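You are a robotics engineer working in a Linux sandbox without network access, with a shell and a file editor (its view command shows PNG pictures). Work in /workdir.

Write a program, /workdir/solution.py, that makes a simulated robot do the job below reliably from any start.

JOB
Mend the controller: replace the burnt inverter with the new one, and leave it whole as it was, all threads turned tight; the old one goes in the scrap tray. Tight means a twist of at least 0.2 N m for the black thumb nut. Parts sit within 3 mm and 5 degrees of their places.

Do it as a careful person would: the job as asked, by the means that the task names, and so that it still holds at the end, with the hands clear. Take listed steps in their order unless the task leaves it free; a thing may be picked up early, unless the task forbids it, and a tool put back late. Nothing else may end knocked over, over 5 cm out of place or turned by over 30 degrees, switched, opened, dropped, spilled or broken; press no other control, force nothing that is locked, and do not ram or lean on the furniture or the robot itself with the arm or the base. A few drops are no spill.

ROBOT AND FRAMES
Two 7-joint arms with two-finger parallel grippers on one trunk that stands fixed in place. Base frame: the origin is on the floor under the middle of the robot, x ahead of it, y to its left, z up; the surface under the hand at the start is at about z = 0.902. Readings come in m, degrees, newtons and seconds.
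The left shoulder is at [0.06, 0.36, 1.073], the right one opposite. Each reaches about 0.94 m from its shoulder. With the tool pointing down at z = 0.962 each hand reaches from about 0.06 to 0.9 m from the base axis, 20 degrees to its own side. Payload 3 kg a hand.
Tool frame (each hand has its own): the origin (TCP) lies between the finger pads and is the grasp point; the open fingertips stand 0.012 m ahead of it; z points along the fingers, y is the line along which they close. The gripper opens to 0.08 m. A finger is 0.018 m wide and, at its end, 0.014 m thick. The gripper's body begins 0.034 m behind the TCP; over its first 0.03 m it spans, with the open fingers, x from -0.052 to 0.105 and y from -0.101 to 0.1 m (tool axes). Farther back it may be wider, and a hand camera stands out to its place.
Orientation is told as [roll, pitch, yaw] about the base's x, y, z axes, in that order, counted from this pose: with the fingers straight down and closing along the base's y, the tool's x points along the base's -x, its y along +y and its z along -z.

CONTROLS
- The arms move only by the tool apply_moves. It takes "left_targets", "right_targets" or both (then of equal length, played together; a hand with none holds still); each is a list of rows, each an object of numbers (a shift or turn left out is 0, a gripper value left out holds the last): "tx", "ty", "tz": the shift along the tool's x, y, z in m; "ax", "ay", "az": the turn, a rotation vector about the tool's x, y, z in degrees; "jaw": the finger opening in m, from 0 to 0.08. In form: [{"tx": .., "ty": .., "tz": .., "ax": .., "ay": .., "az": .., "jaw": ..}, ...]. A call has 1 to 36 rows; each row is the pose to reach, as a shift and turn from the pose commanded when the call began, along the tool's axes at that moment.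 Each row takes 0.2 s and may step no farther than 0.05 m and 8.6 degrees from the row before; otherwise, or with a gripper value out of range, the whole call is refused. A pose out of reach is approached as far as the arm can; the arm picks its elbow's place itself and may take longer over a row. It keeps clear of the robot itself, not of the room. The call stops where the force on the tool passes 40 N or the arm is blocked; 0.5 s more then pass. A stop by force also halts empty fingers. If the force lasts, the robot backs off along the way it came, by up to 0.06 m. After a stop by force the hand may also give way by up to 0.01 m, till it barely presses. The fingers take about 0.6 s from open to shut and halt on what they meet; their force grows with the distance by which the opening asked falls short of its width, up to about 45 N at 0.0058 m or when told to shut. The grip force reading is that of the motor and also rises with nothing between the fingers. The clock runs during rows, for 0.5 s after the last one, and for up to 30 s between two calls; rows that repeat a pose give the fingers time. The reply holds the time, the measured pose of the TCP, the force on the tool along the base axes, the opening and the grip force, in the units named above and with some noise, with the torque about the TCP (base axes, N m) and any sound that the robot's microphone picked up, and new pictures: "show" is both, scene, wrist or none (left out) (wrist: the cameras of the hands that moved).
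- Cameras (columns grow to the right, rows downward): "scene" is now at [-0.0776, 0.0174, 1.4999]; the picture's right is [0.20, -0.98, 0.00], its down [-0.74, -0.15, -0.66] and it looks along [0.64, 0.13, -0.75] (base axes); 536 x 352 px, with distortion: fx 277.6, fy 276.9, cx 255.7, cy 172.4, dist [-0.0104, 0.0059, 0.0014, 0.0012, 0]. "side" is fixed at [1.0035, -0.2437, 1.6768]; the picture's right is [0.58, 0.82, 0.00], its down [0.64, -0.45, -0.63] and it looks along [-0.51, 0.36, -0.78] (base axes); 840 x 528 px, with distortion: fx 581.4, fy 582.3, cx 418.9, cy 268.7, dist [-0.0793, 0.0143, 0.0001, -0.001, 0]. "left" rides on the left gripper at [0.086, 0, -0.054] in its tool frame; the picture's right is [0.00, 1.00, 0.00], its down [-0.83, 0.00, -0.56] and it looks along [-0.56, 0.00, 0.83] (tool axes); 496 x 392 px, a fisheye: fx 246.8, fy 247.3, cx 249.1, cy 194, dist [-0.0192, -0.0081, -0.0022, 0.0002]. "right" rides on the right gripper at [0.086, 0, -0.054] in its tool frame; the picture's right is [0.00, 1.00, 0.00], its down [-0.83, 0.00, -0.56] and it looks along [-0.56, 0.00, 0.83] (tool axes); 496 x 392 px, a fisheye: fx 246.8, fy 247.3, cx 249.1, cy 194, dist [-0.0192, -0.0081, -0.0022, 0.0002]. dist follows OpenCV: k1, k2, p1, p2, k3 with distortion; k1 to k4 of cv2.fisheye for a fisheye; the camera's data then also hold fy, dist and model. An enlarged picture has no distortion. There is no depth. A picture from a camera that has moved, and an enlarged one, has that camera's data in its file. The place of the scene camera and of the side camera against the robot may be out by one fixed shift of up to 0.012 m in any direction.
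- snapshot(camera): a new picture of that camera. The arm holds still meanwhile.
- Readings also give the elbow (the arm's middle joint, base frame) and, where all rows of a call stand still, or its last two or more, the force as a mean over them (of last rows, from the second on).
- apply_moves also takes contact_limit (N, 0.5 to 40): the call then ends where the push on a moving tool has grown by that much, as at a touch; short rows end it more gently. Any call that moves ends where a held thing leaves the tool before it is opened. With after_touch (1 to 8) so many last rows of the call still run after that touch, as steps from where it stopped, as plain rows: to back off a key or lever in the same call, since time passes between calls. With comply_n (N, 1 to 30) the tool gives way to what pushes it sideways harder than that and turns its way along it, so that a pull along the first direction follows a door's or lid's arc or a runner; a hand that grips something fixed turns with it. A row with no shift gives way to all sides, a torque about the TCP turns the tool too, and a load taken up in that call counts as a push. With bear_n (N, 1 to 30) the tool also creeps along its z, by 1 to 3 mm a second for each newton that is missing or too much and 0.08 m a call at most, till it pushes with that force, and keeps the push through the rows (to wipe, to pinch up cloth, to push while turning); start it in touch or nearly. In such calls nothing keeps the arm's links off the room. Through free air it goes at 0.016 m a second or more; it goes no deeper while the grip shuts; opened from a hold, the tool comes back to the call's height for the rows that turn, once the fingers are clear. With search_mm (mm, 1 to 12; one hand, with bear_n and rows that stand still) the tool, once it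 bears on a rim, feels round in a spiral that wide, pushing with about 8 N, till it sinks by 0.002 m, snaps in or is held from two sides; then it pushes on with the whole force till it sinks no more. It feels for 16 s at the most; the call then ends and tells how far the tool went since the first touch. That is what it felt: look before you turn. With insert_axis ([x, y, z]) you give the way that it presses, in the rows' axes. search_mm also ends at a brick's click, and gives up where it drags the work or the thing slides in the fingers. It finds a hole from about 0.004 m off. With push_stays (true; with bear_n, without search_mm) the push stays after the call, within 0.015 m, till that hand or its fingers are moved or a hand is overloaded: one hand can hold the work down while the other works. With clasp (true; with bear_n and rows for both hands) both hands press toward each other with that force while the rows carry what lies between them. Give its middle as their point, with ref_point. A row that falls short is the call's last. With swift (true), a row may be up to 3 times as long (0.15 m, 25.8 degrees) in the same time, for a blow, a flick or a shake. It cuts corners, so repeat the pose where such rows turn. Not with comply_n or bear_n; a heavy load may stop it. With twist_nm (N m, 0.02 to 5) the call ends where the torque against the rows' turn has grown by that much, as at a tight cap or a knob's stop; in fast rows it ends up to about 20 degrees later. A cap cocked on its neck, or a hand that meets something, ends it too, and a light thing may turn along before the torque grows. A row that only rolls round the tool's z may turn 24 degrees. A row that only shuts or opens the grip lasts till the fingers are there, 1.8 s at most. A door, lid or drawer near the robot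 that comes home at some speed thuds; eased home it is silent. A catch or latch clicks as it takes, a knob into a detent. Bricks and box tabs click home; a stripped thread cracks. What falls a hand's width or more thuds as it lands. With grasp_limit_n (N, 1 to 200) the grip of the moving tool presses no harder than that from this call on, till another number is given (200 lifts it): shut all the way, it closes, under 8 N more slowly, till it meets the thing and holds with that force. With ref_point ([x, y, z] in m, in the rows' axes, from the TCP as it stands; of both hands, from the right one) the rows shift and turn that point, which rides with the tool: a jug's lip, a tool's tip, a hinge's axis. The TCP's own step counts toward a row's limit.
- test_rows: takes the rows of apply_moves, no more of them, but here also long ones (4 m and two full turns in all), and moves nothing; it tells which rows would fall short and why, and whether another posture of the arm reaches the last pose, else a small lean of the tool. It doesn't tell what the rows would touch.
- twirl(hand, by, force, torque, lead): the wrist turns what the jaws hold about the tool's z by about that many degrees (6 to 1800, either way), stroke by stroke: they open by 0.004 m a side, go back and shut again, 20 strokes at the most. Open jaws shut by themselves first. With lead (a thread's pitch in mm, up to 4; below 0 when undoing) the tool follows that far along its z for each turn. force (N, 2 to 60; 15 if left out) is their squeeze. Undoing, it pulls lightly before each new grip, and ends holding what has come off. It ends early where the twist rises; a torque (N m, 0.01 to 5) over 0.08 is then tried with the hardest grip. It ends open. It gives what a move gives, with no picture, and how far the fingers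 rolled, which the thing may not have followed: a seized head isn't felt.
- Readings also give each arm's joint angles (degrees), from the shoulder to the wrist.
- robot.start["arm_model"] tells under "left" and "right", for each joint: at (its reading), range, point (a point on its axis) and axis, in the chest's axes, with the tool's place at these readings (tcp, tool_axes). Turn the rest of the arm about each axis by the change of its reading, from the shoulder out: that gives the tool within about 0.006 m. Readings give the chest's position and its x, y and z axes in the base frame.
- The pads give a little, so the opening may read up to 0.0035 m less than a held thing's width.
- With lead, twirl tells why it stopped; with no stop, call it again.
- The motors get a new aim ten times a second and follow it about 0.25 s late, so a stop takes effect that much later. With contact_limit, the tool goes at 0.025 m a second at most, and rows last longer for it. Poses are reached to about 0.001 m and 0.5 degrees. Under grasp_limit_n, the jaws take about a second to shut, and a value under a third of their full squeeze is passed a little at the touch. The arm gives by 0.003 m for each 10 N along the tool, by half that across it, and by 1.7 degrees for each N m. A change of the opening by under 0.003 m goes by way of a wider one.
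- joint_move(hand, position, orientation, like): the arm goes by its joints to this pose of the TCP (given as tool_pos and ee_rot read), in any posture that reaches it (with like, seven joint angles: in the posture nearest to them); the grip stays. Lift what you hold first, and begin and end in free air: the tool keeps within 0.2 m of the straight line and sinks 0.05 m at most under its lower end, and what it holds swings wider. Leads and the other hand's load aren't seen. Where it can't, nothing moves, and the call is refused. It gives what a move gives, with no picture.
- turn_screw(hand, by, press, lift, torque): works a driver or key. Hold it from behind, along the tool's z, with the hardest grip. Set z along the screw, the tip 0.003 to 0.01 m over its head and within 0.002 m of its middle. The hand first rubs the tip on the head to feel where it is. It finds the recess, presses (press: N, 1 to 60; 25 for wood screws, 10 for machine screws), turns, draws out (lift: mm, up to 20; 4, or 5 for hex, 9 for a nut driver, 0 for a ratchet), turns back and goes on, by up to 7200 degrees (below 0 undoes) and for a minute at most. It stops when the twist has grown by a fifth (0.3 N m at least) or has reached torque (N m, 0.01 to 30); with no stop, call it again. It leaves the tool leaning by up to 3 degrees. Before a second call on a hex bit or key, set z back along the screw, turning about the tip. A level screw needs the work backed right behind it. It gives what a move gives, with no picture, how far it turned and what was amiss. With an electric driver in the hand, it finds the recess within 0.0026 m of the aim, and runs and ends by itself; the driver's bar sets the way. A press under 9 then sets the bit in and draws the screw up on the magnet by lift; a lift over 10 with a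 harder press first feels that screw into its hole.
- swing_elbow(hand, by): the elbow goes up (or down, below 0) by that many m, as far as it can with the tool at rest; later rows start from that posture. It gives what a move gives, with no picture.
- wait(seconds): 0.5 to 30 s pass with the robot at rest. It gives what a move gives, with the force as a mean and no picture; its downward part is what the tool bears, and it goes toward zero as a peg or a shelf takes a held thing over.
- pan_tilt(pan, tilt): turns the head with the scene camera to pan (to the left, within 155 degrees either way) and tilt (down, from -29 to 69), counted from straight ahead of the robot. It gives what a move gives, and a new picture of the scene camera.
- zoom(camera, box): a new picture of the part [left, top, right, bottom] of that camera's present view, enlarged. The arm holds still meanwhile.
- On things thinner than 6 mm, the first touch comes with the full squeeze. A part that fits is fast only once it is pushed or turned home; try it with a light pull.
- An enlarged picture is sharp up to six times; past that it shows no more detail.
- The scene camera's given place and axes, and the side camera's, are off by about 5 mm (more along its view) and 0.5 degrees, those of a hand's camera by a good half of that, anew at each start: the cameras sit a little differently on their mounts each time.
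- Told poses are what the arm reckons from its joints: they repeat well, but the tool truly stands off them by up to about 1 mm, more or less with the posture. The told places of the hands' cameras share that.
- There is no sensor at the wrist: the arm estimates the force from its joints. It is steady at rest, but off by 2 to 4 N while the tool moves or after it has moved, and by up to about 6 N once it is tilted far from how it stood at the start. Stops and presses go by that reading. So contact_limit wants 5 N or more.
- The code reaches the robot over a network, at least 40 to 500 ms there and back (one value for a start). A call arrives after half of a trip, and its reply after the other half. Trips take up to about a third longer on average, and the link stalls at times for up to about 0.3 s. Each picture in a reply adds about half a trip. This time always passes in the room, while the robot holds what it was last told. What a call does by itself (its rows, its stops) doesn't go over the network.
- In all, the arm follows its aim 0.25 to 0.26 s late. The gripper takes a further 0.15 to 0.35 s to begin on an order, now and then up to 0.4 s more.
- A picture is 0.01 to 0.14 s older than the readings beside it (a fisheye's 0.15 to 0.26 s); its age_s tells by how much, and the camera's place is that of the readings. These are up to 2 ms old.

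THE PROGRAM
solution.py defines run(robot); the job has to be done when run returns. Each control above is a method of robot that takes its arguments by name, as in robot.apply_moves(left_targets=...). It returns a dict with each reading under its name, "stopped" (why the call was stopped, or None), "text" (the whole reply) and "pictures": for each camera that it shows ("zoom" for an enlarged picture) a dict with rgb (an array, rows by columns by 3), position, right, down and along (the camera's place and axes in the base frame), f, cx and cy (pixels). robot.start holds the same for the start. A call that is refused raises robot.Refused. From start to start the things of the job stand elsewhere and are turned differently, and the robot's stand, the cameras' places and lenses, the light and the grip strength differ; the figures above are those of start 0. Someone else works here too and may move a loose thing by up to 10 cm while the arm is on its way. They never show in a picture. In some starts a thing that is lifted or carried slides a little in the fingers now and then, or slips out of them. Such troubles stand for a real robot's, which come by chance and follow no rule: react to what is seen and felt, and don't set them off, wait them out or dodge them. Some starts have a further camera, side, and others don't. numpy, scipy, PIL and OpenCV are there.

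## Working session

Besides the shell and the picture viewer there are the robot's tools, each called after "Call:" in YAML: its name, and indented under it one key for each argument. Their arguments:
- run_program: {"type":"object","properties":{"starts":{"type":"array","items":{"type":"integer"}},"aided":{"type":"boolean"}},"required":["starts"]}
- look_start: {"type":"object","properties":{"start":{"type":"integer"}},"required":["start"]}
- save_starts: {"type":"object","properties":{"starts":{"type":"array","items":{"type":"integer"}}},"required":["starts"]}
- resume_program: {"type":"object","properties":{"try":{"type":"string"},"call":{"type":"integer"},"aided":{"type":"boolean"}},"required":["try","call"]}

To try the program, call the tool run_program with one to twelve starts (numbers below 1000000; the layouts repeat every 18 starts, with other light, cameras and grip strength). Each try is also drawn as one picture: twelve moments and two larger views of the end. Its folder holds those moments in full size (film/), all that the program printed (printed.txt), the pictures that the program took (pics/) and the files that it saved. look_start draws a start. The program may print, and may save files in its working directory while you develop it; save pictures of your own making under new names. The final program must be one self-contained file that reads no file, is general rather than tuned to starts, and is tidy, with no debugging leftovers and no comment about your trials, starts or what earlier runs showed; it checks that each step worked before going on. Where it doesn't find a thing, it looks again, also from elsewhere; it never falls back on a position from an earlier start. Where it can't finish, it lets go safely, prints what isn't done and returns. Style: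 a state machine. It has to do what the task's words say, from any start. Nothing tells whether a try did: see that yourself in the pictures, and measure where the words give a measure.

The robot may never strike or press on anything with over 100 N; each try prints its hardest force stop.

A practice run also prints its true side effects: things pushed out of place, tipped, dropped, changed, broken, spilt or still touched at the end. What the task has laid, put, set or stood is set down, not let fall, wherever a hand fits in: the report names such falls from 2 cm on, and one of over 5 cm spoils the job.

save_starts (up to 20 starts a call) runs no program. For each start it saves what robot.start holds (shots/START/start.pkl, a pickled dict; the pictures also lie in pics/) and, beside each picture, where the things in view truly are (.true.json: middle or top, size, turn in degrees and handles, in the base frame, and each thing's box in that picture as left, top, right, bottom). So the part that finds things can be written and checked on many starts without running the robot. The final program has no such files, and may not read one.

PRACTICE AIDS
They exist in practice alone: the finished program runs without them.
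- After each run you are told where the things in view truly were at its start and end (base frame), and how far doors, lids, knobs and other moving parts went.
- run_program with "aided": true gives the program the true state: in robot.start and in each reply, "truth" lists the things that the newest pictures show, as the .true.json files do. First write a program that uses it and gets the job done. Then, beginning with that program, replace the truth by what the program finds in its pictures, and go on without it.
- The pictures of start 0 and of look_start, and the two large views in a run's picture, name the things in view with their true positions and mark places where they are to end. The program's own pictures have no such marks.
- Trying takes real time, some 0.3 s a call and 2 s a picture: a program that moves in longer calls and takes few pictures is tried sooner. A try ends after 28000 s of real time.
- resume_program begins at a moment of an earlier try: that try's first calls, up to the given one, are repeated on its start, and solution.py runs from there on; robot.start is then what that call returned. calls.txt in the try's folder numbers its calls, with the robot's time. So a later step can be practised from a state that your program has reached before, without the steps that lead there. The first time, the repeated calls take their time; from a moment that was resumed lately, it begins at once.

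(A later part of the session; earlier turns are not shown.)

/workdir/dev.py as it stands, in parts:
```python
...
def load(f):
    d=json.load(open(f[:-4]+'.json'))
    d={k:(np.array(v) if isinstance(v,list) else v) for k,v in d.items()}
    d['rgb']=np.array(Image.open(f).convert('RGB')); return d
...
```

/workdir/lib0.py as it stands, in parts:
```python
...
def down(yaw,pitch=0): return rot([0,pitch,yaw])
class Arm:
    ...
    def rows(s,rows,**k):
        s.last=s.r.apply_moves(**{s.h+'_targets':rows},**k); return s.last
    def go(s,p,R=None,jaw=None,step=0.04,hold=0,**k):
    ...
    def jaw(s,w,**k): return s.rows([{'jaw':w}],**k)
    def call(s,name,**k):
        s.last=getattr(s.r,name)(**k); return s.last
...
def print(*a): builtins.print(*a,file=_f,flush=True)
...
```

```bash
cd /workdir; R=$(ls -d runs/* | tail -1); echo $R; tail -1 $R/calls.txt; cut -c1-230 $R/log.txt
```

```text
runs/014_start0
299 693.0 s zoom
free [-0.9, -1.4, 0.2] [0.25, -0.16, -0.05]
free [-0.7, -1.5, 0.1] [0.26, -0.14, -0.05]
free [-0.6, -1.2, 0.1] [0.25, -0.14, -0.05]
free [-0.8, -1.2, -0.2] [0.26, -0.14, -0.05]
40.2 [-4.6, 1.7, 14.7] [0.09, -0.03, 0.09] 0.0245 [('motor', -97.0, 0.95), ('black', 75.0, 0.987)]
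36.3 [-5.5, 2.6, 14.8] [0.06, 0.3, 0.19] 0.0245 [('motor', -97.0, 0.95), ('black', 72.0, 0.987)]
32.3 [-4.5, 1.3, 14.2] [0.17, 0.1, -0.01] 0.0245 [('motor', -97.0, 0.95), ('black', 68.0, 0.987)]
28.4 [-4.1, 2.1, 14.2] [0.05, 0.17, 0.2] 0.0245 [('motor', -97.0, 0.95), ('black', 64.0, 0.987)]
24.4 [-5.3, 3.6, 15.8] [0.32, 0.32, 0.32] 0.0245 [('motor', -98.0, 0.95), ('black', 60.0, 0.987)]
20.3 [-4.5, 2.2, 15.8] [0.17, 0.17, -0.08] 0.0245 [('motor', -98.0, 0.95), ('black', 56.0, 0.987)]
16.3 [-3.1, 1.0, 13.2] [0.15, 0.3, -0.08] 0.0248 [('motor', -98.0, 0.95), ('black', 54.0, 0.987)]
12.3 [-1.1, 1.7, 14.1] [0.46, 0.29, 0.21] 0.025 [('motor', -98.0, 0.95), ('black', 53.0, 0.987)]
8.3 [-0.9, 1.8, 14.2] [0.29, 0.28, 0.18] 0.025 [('motor', -98.0, 0.95), ('black', 53.0, 0.987)]
4.1 [-2.0, 1.5, 14.5] [0.19, 0.08, -0.22] 0.025 [('motor', -98.0, 0.95), ('black', 53.0, 0.987)]
0.1 [-1.4, 1.8, 13.9] [-0.01, -0.03, 0.02] 0.0248 [('motor', -98.0, 0.95), ('black', 53.0, 0.987)]
-4.2 [-1.7, 2.1, 15.1] [-0.26, -0.26, -0.25] 0.0245 [('motor', -98.0, 0.95), ('black', 53.0, 0.987)]
-8.1 [-1.3, 1.6, 15.2] [-0.15, -0.22, -0.04] 0.024 [('motor', -98.0, 0.95), ('black', 53.0, 0.987)]
-12.2 [-1.0, 1.7, 14.8] [-0.28, -0.18, -0.22] 0.0235 [('motor', -98.0, 0.95), ('black', 53.0, 0.987)]
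-15.7 [-2.1, 1.3, 14.9] [0.17, -0.01, -0.05] 0.0232 [('motor', -98.0, 0.95), ('black', 53.0, 0.987)]
-19.3 [-1.7, 3.2, 14.9] [0.37, 0.26, -0.04] 0.0235 [('motor', -98.0, 0.95), ('black', 50.0, 0.987)]
-23.4 [-1.3, 1.9, 14.6] [0.24, 0.25, 0.22] 0.0235 [('motor', -98.0, 0.95), ('black', 47.0, 0.987)]
-27.5 [-2.6, 1.6, 13.9] [0.32, 0.56, 0.06] 0.0235 [('motor', -98.0, 0.95), ('black', 43.0, 0.987)]
-31.4 [-3.3, 3.6, 14.0] [0.58, 0.43, 0.27] 0.0238 [('motor', -98.0, 0.95), ('black', 42.0, 0.987)]
-35.3 [-1.3, 2.1, 13.3] [0.33, 0.2, 0.51] 0.0243 [('motor', -98.0, 0.95), ('black', 41.0, 0.987)]
-39.5 [2.6, -0.9, 12.5] [0.21, 0.13, 0.36] 0.0245 [('motor', -98.0, 0.95), ('black', 41.0, 0.987)]
-43.6 [-1.7, 0.0, 14.0] [0.43, 0.37, 0.39] 0.0248 [('motor', -98.0, 0.95), ('black', 40.0, 0.987)]
     motor controller base [0.601, 0.052, 0.95] -98.0 0
     black thumb nut [0.609, 0.111, 0.987] 40.0 0
     black thumb nut [0.53, 0.199, 0.909] 68.0 0
```

```bash
cd /workdir; cat lib0.py > solution.py; cat >> solution.py <<'E'
def st(rep):
    return [(t['name'][:5],t['yaw']) for t in rep['truth'] if 'base' in t['name'] or ('nut' in t['name'] and t['centre'][2]>.95)]
def run(robot):
    L=Arm(robot,'left')
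    def rep(tag):
        s=L.last['stopped']; m=L.last['left_moment'][2]; h=[l for l in L.last['text'].split('\n') if l.startswith(('heard','fingers','twist'))]
        L.call('wait',seconds=1.5); print(tag,L.last['left_ee_rot'][2],L.last['left_wrist_force'],m,L.last['left_moment'][2],L.last['left_width'],st(L.last),(s or '')[:100],h)
    L.jaw(.036); L.go([.608,.111,.9935],down(60),hold=1); rep('free')
    L.jaw(0,grasp_limit_n=200); L.rows([{'az':-6.*k} for k in range(1,6)]); rep('back')
    L.rows([{'tz':.004},{'tz':.008},{'tz':.008}]); rep('press')
    for tq in (.1,.2,.25,.3,.4,.5,.7,1.):
        L.rows([{'az':3.*k} for k in range(1,16)],twist_nm=tq); rep(tq)
    L.rows([{'tz':-.004},{'tz':-.008}]); L.jaw(.036); L.go([.608,.111,.9935],down(-60),hold=1); rep('free')
    L.call('twirl',hand='left',by=60,torque=.3,lead=1.25); rep('twirl .3')
    L.call('twirl',hand='left',by=60,torque=.6,lead=1.25); rep('twirl .6')
    L.jaw(0,grasp_limit_n=200); L.rows([{'tz':.004},{'tz':.008},{'tz':.008}]); rep('press')
    for i in range(8):
        L.rows([{'az':-3.*k} for k in range(1,4)]); rep('undo')
E
```

```text
(no output)
```

Call:
resume_program:
  try: "runs/013_start0"
  call: 202
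  aided: true

```text
start 0: the program ran to its end; ended at 697 s after 51 calls; force stops 0; side effects: mc nut0 is still touched; picture: runs/015_start0/film.png
truly, at the start (base frame, m): motor controller base middle [0.6, 0.05, 0.95], turned -98.0 degrees; inverter middle [0.696, 0.091, 0.923], turned -119.0 degrees; blue controller cover middle [0.6, 0.05, 0.953], turned -98.0 degrees; black thumb nut middle [0.608, 0.11, 0.987], turned -98.0 degrees; black thumb nut middle [0.592, -0.009, 0.987], turned -98.0 degrees; scrap top [0.707, -0.143, 0.906], turned 160.0 degrees; spares holder middle [0.7, 0.19, 0.909], turned -90.0 degrees; scrap tray middle [0.707, -0.143, 0.919], turned 160.0 degrees; parts scale middle [0.698, -0.45, 0.911], turned -90.0 degrees; parts scale tare button middle [0.612, -0.505, 0.921], slid to -0.0 (shut 0.0, open 0.002); safety goggles middle [0.898, 0.15, 0.939], turned -70.0 degrees
truly, at the end (base frame, m): motor controller base middle [0.551, 0.086, 0.95], turned -158.0 degrees; blue controller cover middle [0.551, 0.085, 0.953], turned -158.0 degrees; black thumb nut middle [0.606, 0.108, 0.987], turned 2.0 degrees; black thumb nut middle [0.53, 0.199, 0.909], turned 68.0 degrees; burnt inverter middle [0.694, -0.138, 0.914], turned -29.0 degrees; scrap top [0.707, -0.143, 0.906], turned 160.0 degrees; spares holder middle [0.7, 0.19, 0.909], turned -90.0 degrees; safety goggles middle [0.898, 0.15, 0.939], turned -70.0 degrees; scrap tray middle [0.707, -0.143, 0.919], turned 160.0 degrees; left rework bench drawer middle [0.696, -0.071, 0.778], slid to 0.0 (shut 0.0, open 0.415); parts scale tare button middle [0.612, -0.505, 0.921], slid to -0.0 (shut 0.0, open 0.002); parts scale middle [0.698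, -0.45, 0.911], turned -90.0 degrees; pliers middle [0.942, -0.105, 0.91], turned -60.0 degrees
truly, parts that move: parts scale tare button slides from 0 (shut) to 2 (open) mm: -0 at the start, -0 to -0 on the way, -0 at the end; left rework bench drawer slides from 0 (shut) to 415 (open) mm: 0 at the start, 0 to 0 on the way, 0 at the end
```

```bash
cd /workdir; R=$(ls -d runs/* | tail -1); echo $R; tail -1 $R/calls.txt; cut -c1-230 $R/log.txt
```

```text
runs/015_start0
253 697.2 s wait
free 59.9 [-0.5, -1.5, 0.3] 0.03 -0.02 0.0357 [('motor', -98.0), ('black', 75.0)]  []
back 89.7 [-1.7, 1.4, 0.9] 0.01 -0.05 0.024 [('motor', -97.0), ('black', 106.0)]  []
press 89.8 [-4.9, 2.6, 14.3] -0.08 -0.05 0.0235 [('motor', -97.0), ('black', 111.0)]  []
0.1 65.4 [-0.6, 0.3, 0.5] -0.16 -0.06 0.0235 [('motor', -97.0), ('black', 87.0)] stopped in row 10 (left hand): the torque grew by the amount asked; the commanded pose is now the me []
0.2 55.4 [-1.9, 0.1, 1.5] -0.13 -0.07 0.0235 [('motor', -97.0), ('black', 77.0)] stopped in row 4 (left hand): the torque grew by the amount asked; the commanded pose is now the mea []
0.25 49.2 [-2.0, -0.4, 1.9] -0.15 0.01 0.0235 [('motor', -97.0), ('black', 71.0)] stopped in row 3 (left hand): the torque grew by the amount asked; the commanded pose is now the mea []
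0.3 42.2 [0.1, -0.2, 0.9] -0.39 0.12 0.0235 [('motor', -97.0), ('black', 65.0)] stopped in row 4 (left hand): the torque grew by the amount asked; the commanded pose is now the mea []
0.4 40.1 [-3.2, 0.5, 2.1] -0.27 -0.24 0.0235 [('motor', -97.0), ('black', 63.0)] stopped in row 3 (left hand): the torque grew by the amount asked; the commanded pose is now the mea []
0.5 34.1 [0.2, -0.1, 0.0] -0.01 -0.2 0.0235 [('motor', -97.0), ('black', 57.0)] stopped in row 3 (left hand): the torque grew by the amount asked; the commanded pose is now the mea []
0.7 -10.9 [-1.3, -5.4, -0.1] -0.07 0.12 0.0235 [('motor', -131.0), ('black', 14.0)]  []
1.0 -56.0 [-1.1, 2.3, -0.4] -0.04 -0.08 0.0235 [('motor', -174.0), ('black', -32.0)]  []
free -59.7 [-0.5, 0.5, 0.5] -0.09 -0.05 0.0355 [('motor', -174.0), ('black', -33.0)]  []
twirl .3 -119.7 [-0.6, -0.4, 0.4] -0.07 -0.07 0.0385 [('motor', -175.0), ('black', -33.0)]  ['fingers rolled: 60.0']
twirl .6 -179.5 [-0.9, 0.2, -0.8] -0.04 -0.06 0.04 [('motor', -175.0), ('black', -33.0)]  ['fingers rolled: 60.0']
press -179.7 [-5.3, 2.8, 15.2] -0.05 0.0 0.0245 [('motor', -175.0), ('black', -33.0)]  []
undo -171.1 [-1.6, 2.7, 13.8] -0.5 -0.3 0.025 [('motor', -175.0), ('black', -32.0)]  []
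undo -161.7 [-2.0, 2.6, 11.4] -0.26 -0.05 0.025 [('motor', -175.0), ('black', -32.0)]  []
undo -152.5 [-1.1, 1.2, 10.3] -0.11 -0.05 0.0243 [('motor', -175.0), ('black', -32.0)]  []
undo -143.9 [-3.0, 2.4, 10.8] -0.29 -0.16 0.0232 [('motor', -175.0), ('black', -31.0)]  []
undo -134.9 [-6.8, -0.9, 9.6] -0.36 -0.27 0.0235 [('motor', -168.0), ('black', -24.0)]  []
undo -126.2 [-7.2, -0.6, 12.7] -0.42 -0.28 0.0235 [('motor', -160.0), ('black', -16.0)]  []
undo -117.3 [-8.2, -1.5, 10.0] -0.44 -0.29 0.0235 [('motor', -158.0), ('black', -7.0)]  []
undo -108.3 [-7.4, -1.4, 10.3] -0.28 -0.25 0.0235 [('motor', -158.0), ('black', 2.0)]  []
```

```bash
cd /workdir
mkdir -p src; cat > src/a_geom.py <<'E'
"""Replaces the burnt inverter of the motor controller.

The job is a state machine (class Job). Things are found in the hand cameras' pictures by
fitting simple solid models; hand poses are chosen by reach and by clearance.
Lengths are in metres, angles in degrees, and poses are 4 x 4 matrices.
"""
import itertools

import cv2
import numpy as np
from scipy import ndimage, optimize
from scipy.spatial.transform import Rotation

MM = 0.001
UP = np.array([0.0, 0.0, 1.0])


class Trouble(Exception):
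    """A step did not work; the state machine looks again and retries."""


class Slipped(Trouble):
    """The carried thing has left the fingers."""


# ---------------------------------------------------------------- geometry

def pose(at=(0, 0, 0), turn=(0, 0, 0)):
    """Pose from a position and a rotation vector."""
    result = np.eye(4)
    result[:3, :3] = cv2.Rodrigues(np.radians(np.asarray(turn, float)))[0]
    result[:3, 3] = at
    return result


def level(at, yaw):
    return pose(at, (0, 0, yaw))


def inverse(frame):
    result = np.eye(4)
    result[:3, :3] = frame[:3, :3].T
    result[:3, 3] = -frame[:3, 3] @ frame[:3, :3]
    return result


def place(frame, points):
    return np.asarray(points, float) @ frame[:3, :3].T + frame[:3, 3]


def shifted(frame, by):
    result = frame.copy()
    result[:3, 3] += by
    return result


def turn_of(frame):
    return Rotation.from_matrix(frame[:3, :3]).as_rotvec(degrees=True)


def heading(vector):
    return np.degrees(np.arctan2(vector[1], vector[0]))


def wrap(angle, period=360):
    return (angle + period / 2) % period - period / 2


def length(vector):
    return np.linalg.norm(vector, axis=-1)


def apart(one, other):
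    """Level distance between two poses."""
    return length(one[:2, 3] - other[:2, 3])


FINGERS_DOWN = pose(turn=(0, 180, 0))


def tool_pose(at, yaw, lean=0):
    """Fingers down, camera looking toward yaw; a positive lean raises the camera's side."""
    return level(at, yaw) @ pose(turn=(0, lean, 0)) @ FINGERS_DOWN


def tilt_and_yaw(frame):
    """Splits a turn into a yaw followed by a tilt about a level axis."""
    axis = np.cross(UP, frame[:3, 2])
    tilt = axis / max(length(axis), 1e-9) * np.degrees(np.arctan2(length(axis), frame[2, 2]))
    return tilt, heading((pose(turn=-tilt) @ frame)[:3, 0])


E
cat > src/d_arm.py <<'E'
# ---------------------------------------------------------------- arms

FULL_GRIP = 200
ROW_KEYS = ("tx", "ty", "tz", "ax", "ay", "az")


class Link:
    """The robot, with its latest readings and the sounds heard."""

    def __init__(self, robot):
        self.robot = robot
        self.readings = dict(robot.start)
        self.heard = ""

    def call(self, control, **arguments):
        reply = getattr(self.robot, control)(**arguments)
        self.readings.update(reply)
        self.heard += " ".join(line for line in reply["text"].splitlines() if line.startswith("heard"))
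        return reply


class Arm:
    STRETCH = 0.705        # shoulder to wrist, with the elbow still a little bent
    WRIST_BACK = 0.207     # the wrist lies this far behind the TCP ...
    WRIST_ASIDE = 0.088    # ... and this far off the tool's axis
    ROLL = 150             # usable roll to each side of the last joint's middle

    def __init__(self, link, name):
        self.link, self.name = link, name
        self.side = 1 if name == "left" else -1
        model = link.readings["arm_model"][name]
        self.shoulder = np.add(link.readings["chest position"], model["point"][0])
        self.roll_middle = np.mean(model["range"][6])
        self.easy_posture = model["at"]
        self.mount_error = np.eye(4)
        self.holding = None

    def read(self, what):
        return np.array(self.link.readings[f"{self.name}_{what}"], float)

    @property
    def pose(self):
        turn = Rotation.from_euler("xyz", self.read("ee_rot"), degrees=True)
        return pose(self.read("tool_pos"), turn.as_rotvec(degrees=True)) @ FINGERS_DOWN

    def wrist(self, tool):
        return tool[:3, 3] - self.WRIST_BACK * tool[:3, 2] - self.shoulder

    def stretch(self, tool):
        wrist = self.wrist(tool)
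        along = wrist @ tool[:3, 2]
        return np.hypot(length(wrist - along * tool[:3, 2]) - self.WRIST_ASIDE, along)

    def roll(self, tool):
        """The tool's roll from the middle of its range, counted like a yaw, with the elbow up."""
        wrist = self.wrist(tool)
        forearm = np.array([*wrist[:2] / length(wrist[:2]), -0.2]) @ tool[:3, :3]
        return wrap(heading(-forearm) - self.side * self.roll_middle)

    def middle_yaw(self, at):
        return heading(at[:2] - self.shoulder[:2]) + self.side * self.roll_middle

    def reaches(self, *tools):
        return all(0.3 < self.stretch(tool) < self.STRETCH and abs(self.roll(tool)) < self.ROLL
                   for tool in tools)

    def rows(self, steps, jaw=None, **options):
        """Plays rows of (shift, turn) in tool axes; tells why they stopped early, if they did."""
        rows = [dict(zip(ROW_KEYS, map(float, step))) for step in steps]
        if jaw is not None:
            rows[0]["jaw"] = float(jaw)
        return self.link.call("apply_moves", **{f"{self.name}_targets": rows}, **options)["stopped"]

    def jaws(self, width, force=FULL_GRIP):
        self.rows([np.zeros(6)], jaw=width, grasp_limit_n=force)
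        return float(self.read("width"))

    def path(self, goals, step):
        """Poses, a row apart, through the goals; the roll goes the way that the joint allows."""
        start = self.pose
        roll = self.side * (self.read("joint angles")[6] - self.roll_middle)
        for goal in goals:
            (tilt0, yaw0), (tilt1, yaw1) = (tilt_and_yaw(end @ FINGERS_DOWN) for end in (start, goal))
            sweep = self.roll(goal) - roll + heading(self.wrist(goal)) - heading(self.wrist(start))
            sweep += wrap(yaw1 - yaw0 - sweep)
            shift = goal[:3, 3] - start[:3, 3]
            if abs(wrap(sweep)) < 15 and length(shift[:2]) < 0.03:
                sweep = wrap(sweep)
            count = int(max(length(shift) / step, np.hypot(sweep, length(tilt1 - tilt0)) / 7.5)) + 1
            for part in np.arange(1, count + 1) / count:
                yield (pose(start[:3, 3] + part * shift, tilt0 + part * (tilt1 - tilt0))
                       @ tool_pose((0, 0, 0), yaw0 + part * sweep))
            start, roll = goal, self.roll(goal)

    def move(self, *goals, step=0.035, touch=None, jaw=None):
        """Moves through the goals. With touch (N), tells whether the tool met something."""
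        options = {"contact_limit": touch} if touch else {}
        todo = list(self.path(goals, step))
        while todo:
            origin, steps = inverse(self.pose), []
            while todo and len(steps) < 36 and length(turn_of(origin @ todo[0])) < 175:
                change = origin @ todo.pop(0)
                steps.append([*change[:3, 3], *turn_of(change)])
            stopped = self.rows(steps, jaw, **options)
            if stopped and touch:
                return True
            if stopped:
                raise Trouble(f"the {self.name} arm {stopped}")
        return False

    def settle(self, goal, within=0.3 * MM):
        for _ in range(3):
            error = inverse(self.pose) @ goal
            if length(error[:3, 3]) < within and length(turn_of(error)) < 0.4:
                break
            self.move(goal)


E
cat > probe.py <<'E'
import builtins,pickle
_f=open('log.txt','w')
def print(*a): builtins.print(*a,file=_f,flush=True)
np.set_printoptions(precision=4,suppress=True)
def run(robot):
    link=Link(robot); L,R=Arm(link,'left'),Arm(link,'right'); D=[]
    def T(n): return [t for t in link.readings['truth'] if t['name']==n]
    def shot(a,tag,at=None,half=41):
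        if at is None: p=link.call('snapshot',camera=a.name)['pictures'][a.name]
        else:
            c=robot.start['pictures'][a.name]; q=place(inverse(a.pose),at)-[.086,0,-.054]
            q=np.array([q[1],-.827*q[0]-.562*q[2],-.562*q[0]+.827*q[2]]); th=np.arctan2(length(q[:2]),q[2]); u=q[:2]/length(q[:2])*th*c['f']+[c['cx'],c['cy']]
            p=link.call('zoom',camera=a.name,box=[int(v) for v in (*(u-half),*(u+half))])['pictures']['zoom']
        D.append(dict(tag=tag,arm=a.name,pic=p,tool=a.pose,width=float(a.read('width')),truth=link.readings['truth']))
        print(tag,a.name,a.read('tool_pos'),'roll',round(a.roll(a.pose)),round(a.side*(a.read('joint angles')[6]-a.roll_middle)),'str',round(a.stretch(a.pose),3),a.read('joint angles'),a.read('width'),[(t['centre'],t['yaw'],t['tilt']) for t in T('inverter')])
    try:
        b=T('motor controller base')[0]; c=np.array(b['centre'])
        for a in (L,R):
            a.move(tool_pose((.6,c[1]*.5+a.side*.2,1.24),0,20)); shot(a,'wide')
            for s in (-1,1): shot(a,'open',place(a.pose,(0,s*.048,0)))
            a.jaws(0); shot(a,'shut',place(a.pose,(0,0,0)),50)
            a.move(tool_pose((.76,c[1]*.5+a.side*.2,1.2),180,30),jaw=.08); shot(a,'wide')
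            a.move(tool_pose((.45,a.side*.36,1.2),0))
        a=min((L,R),key=lambda a:length(c-a.shoulder))
        n=min((np.array(t['centre']) for t in T('black thumb nut')),key=lambda n:length(n-a.shoulder))
        for y in (135,45,-45,-135):
            a.move(tool_pose(n+UP*.065,a.middle_yaw(n)+y)); a.rows([np.zeros(6)])
            shot(a,'nut',n,45); shot(a,'ctl',n-UP*.03,140)
        t=T('inverter')[0]
        if t['tilt']<10:
          for rep in range(2):
            for k in range(3):
                t=T('inverter')[0]; m=np.array(t['centre'])+UP*.019
                cands=[(abs(l),a,tool_pose(m,t['yaw']+y,l)) for a in (L,R) for y in (0,180) for l in range(-30,31,5)]
                _,a2,g=min((x for x in cands if x[1].reaches(x[2],shifted(x[2],UP*.07))),key=lambda x:x[0])
                if a2 is not a: a.move(shifted(a.pose,UP*.02),tool_pose((.45,a.side*.36,1.2),0)); a=a2
                a.move(shifted(g,UP*.12),jaw=.065); a.move(shifted(g,UP*.05)); shot(a,'inv',m-UP*.02,55)
                if length(np.array(T('inverter')[0]['centre'])+UP*.019-m)<.003: break
            if rep==0: shot(a,'wide')
            a.settle(shifted(g,UP*.05),.001); print('touch',a.move(g,touch=6)); a.jaws(0)
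            try:
                a.move(shifted(g,UP*.1)); shot(a,'held',m+UP*.085,65)
                a.move(shifted(g,[-.1,0,.12]),shifted(g,UP*.1),shifted(g,UP*.01)); shot(a,'held',m-UP*.005,65)
            except Trouble as e:
                print(e); shot(a,'wide'); break
            a.move(shifted(g,-UP*.005),touch=5,step=.002); a.jaws(.065); a.move(shifted(g,UP*.1)); shot(a,'inv',m-UP*.02,45)
            if T('inverter')[0]['tilt']>10: break
    except Exception as e:
        import traceback; print(traceback.format_exc())
    print(link.heard)
    pickle.dump(D,open('data.pkl','wb'))
E
cat src/a_geom.py src/d_arm.py probe.py > solution.py; python -c "
import pickle
for s in range(0,18,3):
    d=pickle.load(open(f'shots/{s}/start.pkl','rb'))
    for c in ('left','right'):
        p=d['pictures'][c]; print(s,c,p['rgb'].shape,p['f'],p['cx'],p['cy'],p['model'],(p['position']-d[c+'_tool_pos']).round(4),p['along'])
"
```

```text
0 left (392, 496, 3) 246.8 249.1 194.0 fisheye [-0.0867  0.0002  0.0547] [ 5.628e-01  7.000e-04 -8.267e-01]
0 right (392, 496, 3) 246.8 249.1 194.0 fisheye [-0.0867 -0.0003  0.0542] [ 5.618e-01 -6.000e-04 -8.272e-01]
3 left (392, 496, 3) 246.8 249.1 194.0 fisheye [-0.0868 -0.0004  0.0548] [ 5.619e-01 -5.000e-04 -8.272e-01]
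3 right (392, 496, 3) 246.8 249.1 194.0 fisheye [-0.0866 -0.0007  0.0537] [ 5.618e-01 -3.000e-04 -8.273e-01]
6 left (392, 496, 3) 246.8 249.1 194.0 fisheye [-0.086   0.0003  0.0548] [ 5.631e-01  2.000e-04 -8.264e-01]
6 right (392, 496, 3) 246.8 249.1 194.0 fisheye [-0.0865  0.0004  0.0542] [ 5.625e-01  7.000e-04 -8.268e-01]
9 left (392, 496, 3) 246.8 249.1 194.0 fisheye [-0.0859 -0.0001  0.0547] [ 5.623e-01  7.000e-04 -8.269e-01]
9 right (392, 496, 3) 246.8 249.1 194.0 fisheye [-0.0854  0.0002  0.0541] [ 5.612e-01  2.000e-04 -8.276e-01]
12 left (392, 496, 3) 246.8 249.1 194.0 fisheye [-0.0873 -0.0002  0.0546] [ 0.5643 -0.0017 -0.8255]
12 right (392, 496, 3) 246.8 249.1 194.0 fisheye [-0.0866 -0.0004  0.0536] [ 0.5639  0.001  -0.8259]
15 left (392, 496, 3) 246.8 249.1 194.0 fisheye [-0.0855  0.0001  0.0549] [ 5.608e-01 -5.000e-04 -8.279e-01]
15 right (392, 496, 3) 246.8 249.1 194.0 fisheye [-0.0858  0.0006  0.0538] [ 0.5612 -0.0012 -0.8277]
```

```bash
cd /workdir && ls -la . src runs && cat src/a_geom.py src/d_arm.py probe.py
```

```text
.:
total 68
drwxr-xr-x  8 agent agent  4096 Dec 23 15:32 .
drwxr-xr-x 22 root  root   4096 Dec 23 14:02 ..
-rw-r--r--  1 agent agent   311 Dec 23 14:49 dev.py
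-rw-r--r--  1 agent agent  2333 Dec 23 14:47 lib0.py
-rw-r--r--  1 agent agent   504 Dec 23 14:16 mont.py
drwxr-xr-x  2 agent agent  4096 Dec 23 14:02 pics
-rw-r--r--  1 agent agent  3393 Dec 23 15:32 probe.py
drwxr-xr-x 17 agent agent  4096 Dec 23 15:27 runs
drwxr-xr-x 20 agent agent  4096 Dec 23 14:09 shots
-rw-r--r--  1 agent agent 10809 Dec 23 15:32 solution.py
drwxr-xr-x  2 agent agent  4096 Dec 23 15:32 src
drwxr-xr-x  3 agent agent  4096 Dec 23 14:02 start0
-rw-r--r--  1 agent agent   551 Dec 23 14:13 summ.py
drwxr-xr-x  2 agent agent  4096 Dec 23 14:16 v

runs:
total 68
drwxr-xr-x 17 agent agent 4096 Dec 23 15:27 .
drwxr-xr-x  8 agent agent 4096 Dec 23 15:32 ..
drwxr-xr-x  4 agent agent 4096 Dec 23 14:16 002_start0
drwxr-xr-x  4 agent agent 4096 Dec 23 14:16 002_start17
drwxr-xr-x  4 agent agent 4096 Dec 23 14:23 003_start0
drwxr-xr-x  4 agent agent 4096 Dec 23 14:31 004_start0
drwxr-xr-x  3 agent agent 4096 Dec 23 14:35 005_start0
drwxr-xr-x  4 agent agent 4096 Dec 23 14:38 006_start0
drwxr-xr-x  4 agent agent 4096 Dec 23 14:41 007_start0
drwxr-xr-x  4 agent agent 4096 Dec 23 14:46 008_start0
drwxr-xr-x  4 agent agent 4096 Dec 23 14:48 009_start0
drwxr-xr-x  4 agent agent 4096 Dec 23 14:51 010_start0
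drwxr-xr-x  4 agent agent 4096 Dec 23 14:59 011_start0
drwxr-xr-x  4 agent agent 4096 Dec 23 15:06 012_start0
drwxr-xr-x  4 agent agent 4096 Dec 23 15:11 013_start0
drwxr-xr-x  4 agent agent 4096 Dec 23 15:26 014_start0
drwxr-xr-x  4 agent agent 4096 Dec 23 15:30 015_start0

src:
total 20
drwxr-xr-x 2 agent agent 4096 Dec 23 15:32 .
drwxr-xr-x 8 agent agent 4096 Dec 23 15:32 ..
-rw-r--r-- 1 agent agent 2325 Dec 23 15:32 a_geom.py
-rw-r--r-- 1 agent agent 5091 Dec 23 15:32 d_arm.py
"""Replaces the burnt inverter of the motor controller.

The job is a state machine (class Job). Things are found in the hand cameras' pictures by
fitting simple solid models; hand poses are chosen by reach and by clearance.
Lengths are in metres, angles in degrees, and poses are 4 x 4 matrices.
"""
import itertools

import cv2
import numpy as np
from scipy import ndimage, optimize
from scipy.spatial.transform import Rotation

MM = 0.001
UP = np.array([0.0, 0.0, 1.0])


class Trouble(Exception):
    """A step did not work; the state machine looks again and retries."""


class Slipped(Trouble):
    """The carried thing has left the fingers."""


# ---------------------------------------------------------------- geometry

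def pose(at=(0, 0, 0), turn=(0, 0, 0)):
    """Pose from a position and a rotation vector."""
    result = np.eye(4)
    result[:3, :3] = cv2.Rodrigues(np.radians(np.asarray(turn, float)))[0]
    result[:3, 3] = at
    return result


def level(at, yaw):
    return pose(at, (0, 0, yaw))


def inverse(frame):
    result = np.eye(4)
    result[:3, :3] = frame[:3, :3].T
    result[:3, 3] = -frame[:3, 3] @ frame[:3, :3]
    return result


def place(frame, points):
    return np.asarray(points, float) @ frame[:3, :3].T + frame[:3, 3]


def shifted(frame, by):
    result = frame.copy()
    result[:3, 3] += by
    return result


def turn_of(frame):
    return Rotation.from_matrix(frame[:3, :3]).as_rotvec(degrees=True)


def heading(vector):
    return np.degrees(np.arctan2(vector[1], vector[0]))


def wrap(angle, period=360):
    return (angle + period / 2) % period - period / 2


def length(vector):
    return np.linalg.norm(vector, axis=-1)


def apart(one, other):
    """Level distance between two poses."""
    return length(one[:2, 3] - other[:2, 3])


FINGERS_DOWN = pose(turn=(0, 180, 0))


def tool_pose(at, yaw, lean=0):
    """Fingers down, camera looking toward yaw; a positive lean raises the camera's side."""
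    return level(at, yaw) @ pose(turn=(0, lean, 0)) @ FINGERS_DOWN


def tilt_and_yaw(frame):
    """Splits a turn into a yaw followed by a tilt about a level axis."""
    axis = np.cross(UP, frame[:3, 2])
    tilt = axis / max(length(axis), 1e-9) * np.degrees(np.arctan2(length(axis), frame[2, 2]))
    return tilt, heading((pose(turn=-tilt) @ frame)[:3, 0])


# ---------------------------------------------------------------- arms

FULL_GRIP = 200
ROW_KEYS = ("tx", "ty", "tz", "ax", "ay", "az")


class Link:
    """The robot, with its latest readings and the sounds heard."""

    def __init__(self, robot):
        self.robot = robot
        self.readings = dict(robot.start)
        self.heard = ""

    def call(self, control, **arguments):
        reply = getattr(self.robot, control)(**arguments)
        self.readings.update(reply)
        self.heard += " ".join(line for line in reply["text"].splitlines() if line.startswith("heard"))
        return reply


class Arm:
    STRETCH = 0.705        # shoulder to wrist, with the elbow still a little bent
    WRIST_BACK = 0.207     # the wrist lies this far behind the TCP ...
    WRIST_ASIDE = 0.088    # ... and this far off the tool's axis
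    ROLL = 150             # usable roll to each side of the last joint's middle

    def __init__(self, link, name):
        self.link, self.name = link, name
        self.side = 1 if name == "left" else -1
        model = link.readings["arm_model"][name]
        self.shoulder = np.add(link.readings["chest position"], model["point"][0])
        self.roll_middle = np.mean(model["range"][6])
        self.easy_posture = model["at"]
        self.mount_error = np.eye(4)
        self.holding = None

    def read(self, what):
        return np.array(self.link.readings[f"{self.name}_{what}"], float)

    @property
    def pose(self):
        turn = Rotation.from_euler("xyz", self.read("ee_rot"), degrees=True)
        return pose(self.read("tool_pos"), turn.as_rotvec(degrees=True)) @ FINGERS_DOWN

    def wrist(self, tool):
        return tool[:3, 3] - self.WRIST_BACK * tool[:3, 2] - self.shoulder

    def stretch(self, tool):
        wrist = self.wrist(tool)
        along = wrist @ tool[:3, 2]
        return np.hypot(length(wrist - along * tool[:3, 2]) - self.WRIST_ASIDE, along)

    def roll(self, tool):
        """The tool's roll from the middle of its range, counted like a yaw, with the elbow up."""
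        wrist = self.wrist(tool)
        forearm = np.array([*wrist[:2] / length(wrist[:2]), -0.2]) @ tool[:3, :3]
        return wrap(heading(-forearm) - self.side * self.roll_middle)

    def middle_yaw(self, at):
        return heading(at[:2] - self.shoulder[:2]) + self.side * self.roll_middle

    def reaches(self, *tools):
        return all(0.3 < self.stretch(tool) < self.STRETCH and abs(self.roll(tool)) < self.ROLL
                   for tool in tools)

    def rows(self, steps, jaw=None, **options):
        """Plays rows of (shift, turn) in tool axes; tells why they stopped early, if they did."""
        rows = [dict(zip(ROW_KEYS, map(float, step))) for step in steps]
        if jaw is not None:
            rows[0]["jaw"] = float(jaw)
        return self.link.call("apply_moves", **{f"{self.name}_targets": rows}, **options)["stopped"]

    def jaws(self, width, force=FULL_GRIP):
        self.rows([np.zeros(6)], jaw=width, grasp_limit_n=force)
        return float(self.read("width"))

    def path(self, goals, step):
        """Poses, a row apart, through the goals; the roll goes the way that the joint allows."""
        start = self.pose
        roll = self.side * (self.read("joint angles")[6] - self.roll_middle)
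        for goal in goals:
            (tilt0, yaw0), (tilt1, yaw1) = (tilt_and_yaw(end @ FINGERS_DOWN) for end in (start, goal))
            sweep = self.roll(goal) - roll + heading(self.wrist(goal)) - heading(self.wrist(start))
            sweep += wrap(yaw1 - yaw0 - sweep)
            shift = goal[:3, 3] - start[:3, 3]
            if abs(wrap(sweep)) < 15 and length(shift[:2]) < 0.03:
                sweep = wrap(sweep)
            count = int(max(length(shift) / step, np.hypot(sweep, length(tilt1 - tilt0)) / 7.5)) + 1
            for part in np.arange(1, count + 1) / count:
                yield (pose(start[:3, 3] + part * shift, tilt0 + part * (tilt1 - tilt0))
                       @ tool_pose((0, 0, 0), yaw0 + part * sweep))
            start, roll = goal, self.roll(goal)

    def move(self, *goals, step=0.035, touch=None, jaw=None):
        """Moves through the goals. With touch (N), tells whether the tool met something."""
        options = {"contact_limit": touch} if touch else {}
        todo = list(self.path(goals, step))
        while todo:
            origin, steps = inverse(self.pose), []
            while todo and len(steps) < 36 and length(turn_of(origin @ todo[0])) < 175:
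                change = origin @ todo.pop(0)
                steps.append([*change[:3, 3], *turn_of(change)])
            stopped = self.rows(steps, jaw, **options)
            if stopped and touch:
                return True
            if stopped:
                raise Trouble(f"the {self.name} arm {stopped}")
        return False

    def settle(self, goal, within=0.3 * MM):
        for _ in range(3):
            error = inverse(self.pose) @ goal
            if length(error[:3, 3]) < within and length(turn_of(error)) < 0.4:
                break
            self.move(goal)


import builtins,pickle
_f=open('log.txt','w')
def print(*a): builtins.print(*a,file=_f,flush=True)
np.set_printoptions(precision=4,suppress=True)
def run(robot):
    link=Link(robot); L,R=Arm(link,'left'),Arm(link,'right'); D=[]
    def T(n): return [t for t in link.readings['truth'] if t['name']==n]
    def shot(a,tag,at=None,half=41):
        if at is None: p=link.call('snapshot',camera=a.name)['pictures'][a.name]
        else:
            c=robot.start['pictures'][a.name]; q=place(inverse(a.pose),at)-[.086,0,-.054]
            q=np.array([q[1],-.827*q[0]-.562*q[2],-.562*q[0]+.827*q[2]]); th=np.arctan2(length(q[:2]),q[2]); u=q[:2]/length(q[:2])*th*c['f']+[c['cx'],c['cy']]
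            p=link.call('zoom',camera=a.name,box=[int(v) for v in (*(u-half),*(u+half))])['pictures']['zoom']
        D.append(dict(tag=tag,arm=a.name,pic=p,tool=a.pose,width=float(a.read('width')),truth=link.readings['truth']))
        print(tag,a.name,a.read('tool_pos'),'roll',round(a.roll(a.pose)),round(a.side*(a.read('joint angles')[6]-a.roll_middle)),'str',round(a.stretch(a.pose),3),a.read('joint angles'),a.read('width'),[(t['centre'],t['yaw'],t['tilt']) for t in T('inverter')])
    try:
        b=T('motor controller base')[0]; c=np.array(b['centre'])
        for a in (L,R):
            a.move(tool_pose((.6,c[1]*.5+a.side*.2,1.24),0,20)); shot(a,'wide')
            for s in (-1,1): shot(a,'open',place(a.pose,(0,s*.048,0)))
            a.jaws(0); shot(a,'shut',place(a.pose,(0,0,0)),50)
            a.move(tool_pose((.76,c[1]*.5+a.side*.2,1.2),180,30),jaw=.08); shot(a,'wide')
            a.move(tool_pose((.45,a.side*.36,1.2),0))
        a=min((L,R),key=lambda a:length(c-a.shoulder))
        n=min((np.array(t['centre']) for t in T('black thumb nut')),key=lambda n:length(n-a.shoulder))
        for y in (135,45,-45,-135):
            a.move(tool_pose(n+UP*.065,a.middle_yaw(n)+y)); a.rows([np.zeros(6)])
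            shot(a,'nut',n,45); shot(a,'ctl',n-UP*.03,140)
        t=T('inverter')[0]
        if t['tilt']<10:
          for rep in range(2):
            for k in range(3):
                t=T('inverter')[0]; m=np.array(t['centre'])+UP*.019
                cands=[(abs(l),a,tool_pose(m,t['yaw']+y,l)) for a in (L,R) for y in (0,180) for l in range(-30,31,5)]
                _,a2,g=min((x for x in cands if x[1].reaches(x[2],shifted(x[2],UP*.07))),key=lambda x:x[0])
                if a2 is not a: a.move(shifted(a.pose,UP*.02),tool_pose((.45,a.side*.36,1.2),0)); a=a2
                a.move(shifted(g,UP*.12),jaw=.065); a.move(shifted(g,UP*.05)); shot(a,'inv',m-UP*.02,55)
                if length(np.array(T('inverter')[0]['centre'])+UP*.019-m)<.003: break
            if rep==0: shot(a,'wide')
            a.settle(shifted(g,UP*.05),.001); print('touch',a.move(g,touch=6)); a.jaws(0)
            try:
                a.move(shifted(g,UP*.1)); shot(a,'held',m+UP*.085,65)
                a.move(shifted(g,[-.1,0,.12]),shifted(g,UP*.1),shifted(g,UP*.01)); shot(a,'held',m-UP*.005,65)
            except Trouble as e:
                print(e); shot(a,'wide'); break
            a.move(shifted(g,-UP*.005),touch=5,step=.002); a.jaws(.065); a.move(shifted(g,UP*.1)); shot(a,'inv',m-UP*.02,45)
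            if T('inverter')[0]['tilt']>10: break
    except Exception as e:
        import traceback; print(traceback.format_exc())
    print(link.heard)
    pickle.dump(D,open('data.pkl','wb'))
```

Call:
run_program:
  starts: [0]
  aided: true

```text
start 0: the program ran to its end; ended at 78 s after 62 calls; force stops 1, the hardest at 40 N; side effects: mc nut0 is still touched; picture: runs/016_start0/film.png
truly, at the start (base frame, m): motor controller base middle [0.6, 0.05, 0.95], turned -98.0 degrees; inverter middle [0.696, 0.091, 0.923], turned -119.0 degrees; blue controller cover middle [0.6, 0.05, 0.953], turned -98.0 degrees; black thumb nut middle [0.608, 0.11, 0.987], turned -98.0 degrees; black thumb nut middle [0.592, -0.009, 0.987], turned -98.0 degrees; scrap top [0.707, -0.143, 0.906], turned 160.0 degrees; spares holder middle [0.7, 0.19, 0.909], turned -90.0 degrees; scrap tray middle [0.707, -0.143, 0.919], turned 160.0 degrees; parts scale middle [0.698, -0.45, 0.911], turned -90.0 degrees; parts scale tare button middle [0.612, -0.505, 0.921], slid to -0.0 (shut 0.0, open 0.002); safety goggles middle [0.898, 0.15, 0.939], turned -70.0 degrees
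truly, at the end (base frame, m): motor controller base middle [0.6, 0.05, 0.95], turned -98.0 degrees; inverter middle [0.696, 0.091, 0.923], turned -119.0 degrees; blue controller cover middle [0.6, 0.05, 0.953], turned -98.0 degrees; black thumb nut middle [0.608, 0.11, 0.987], turned -98.0 degrees; black thumb nut middle [0.592, -0.009, 0.987], turned -98.0 degrees; scrap top [0.707, -0.143, 0.906], turned 160.0 degrees; spares holder middle [0.7, 0.19, 0.909], turned -90.0 degrees; safety goggles middle [0.898, 0.15, 0.939], turned -70.0 degrees; scrap tray middle [0.707, -0.143, 0.919], turned 160.0 degrees; left rework bench drawer middle [0.696, -0.071, 0.778], slid to 0.0 (shut 0.0, open 0.415); pliers middle [0.942, -0.105, 0.91], turned -60.0 degrees; parts scale tare button middle [0.612, -0.505, 0.921], slid to -0.0 (shut 0.0, open 0.002); parts scale middle [0.698, -0.45, 0.911], turned -90.0 degrees
truly, parts that move: parts scale tare button slides from 0 (shut) to 2 (open) mm: -0 at the start, -0 to -0 on the way, -0 at the end; left rework bench drawer slides from 0 (shut) to 415 (open) mm: 0 at the start, 0 to 0 on the way, 0 at the end
```

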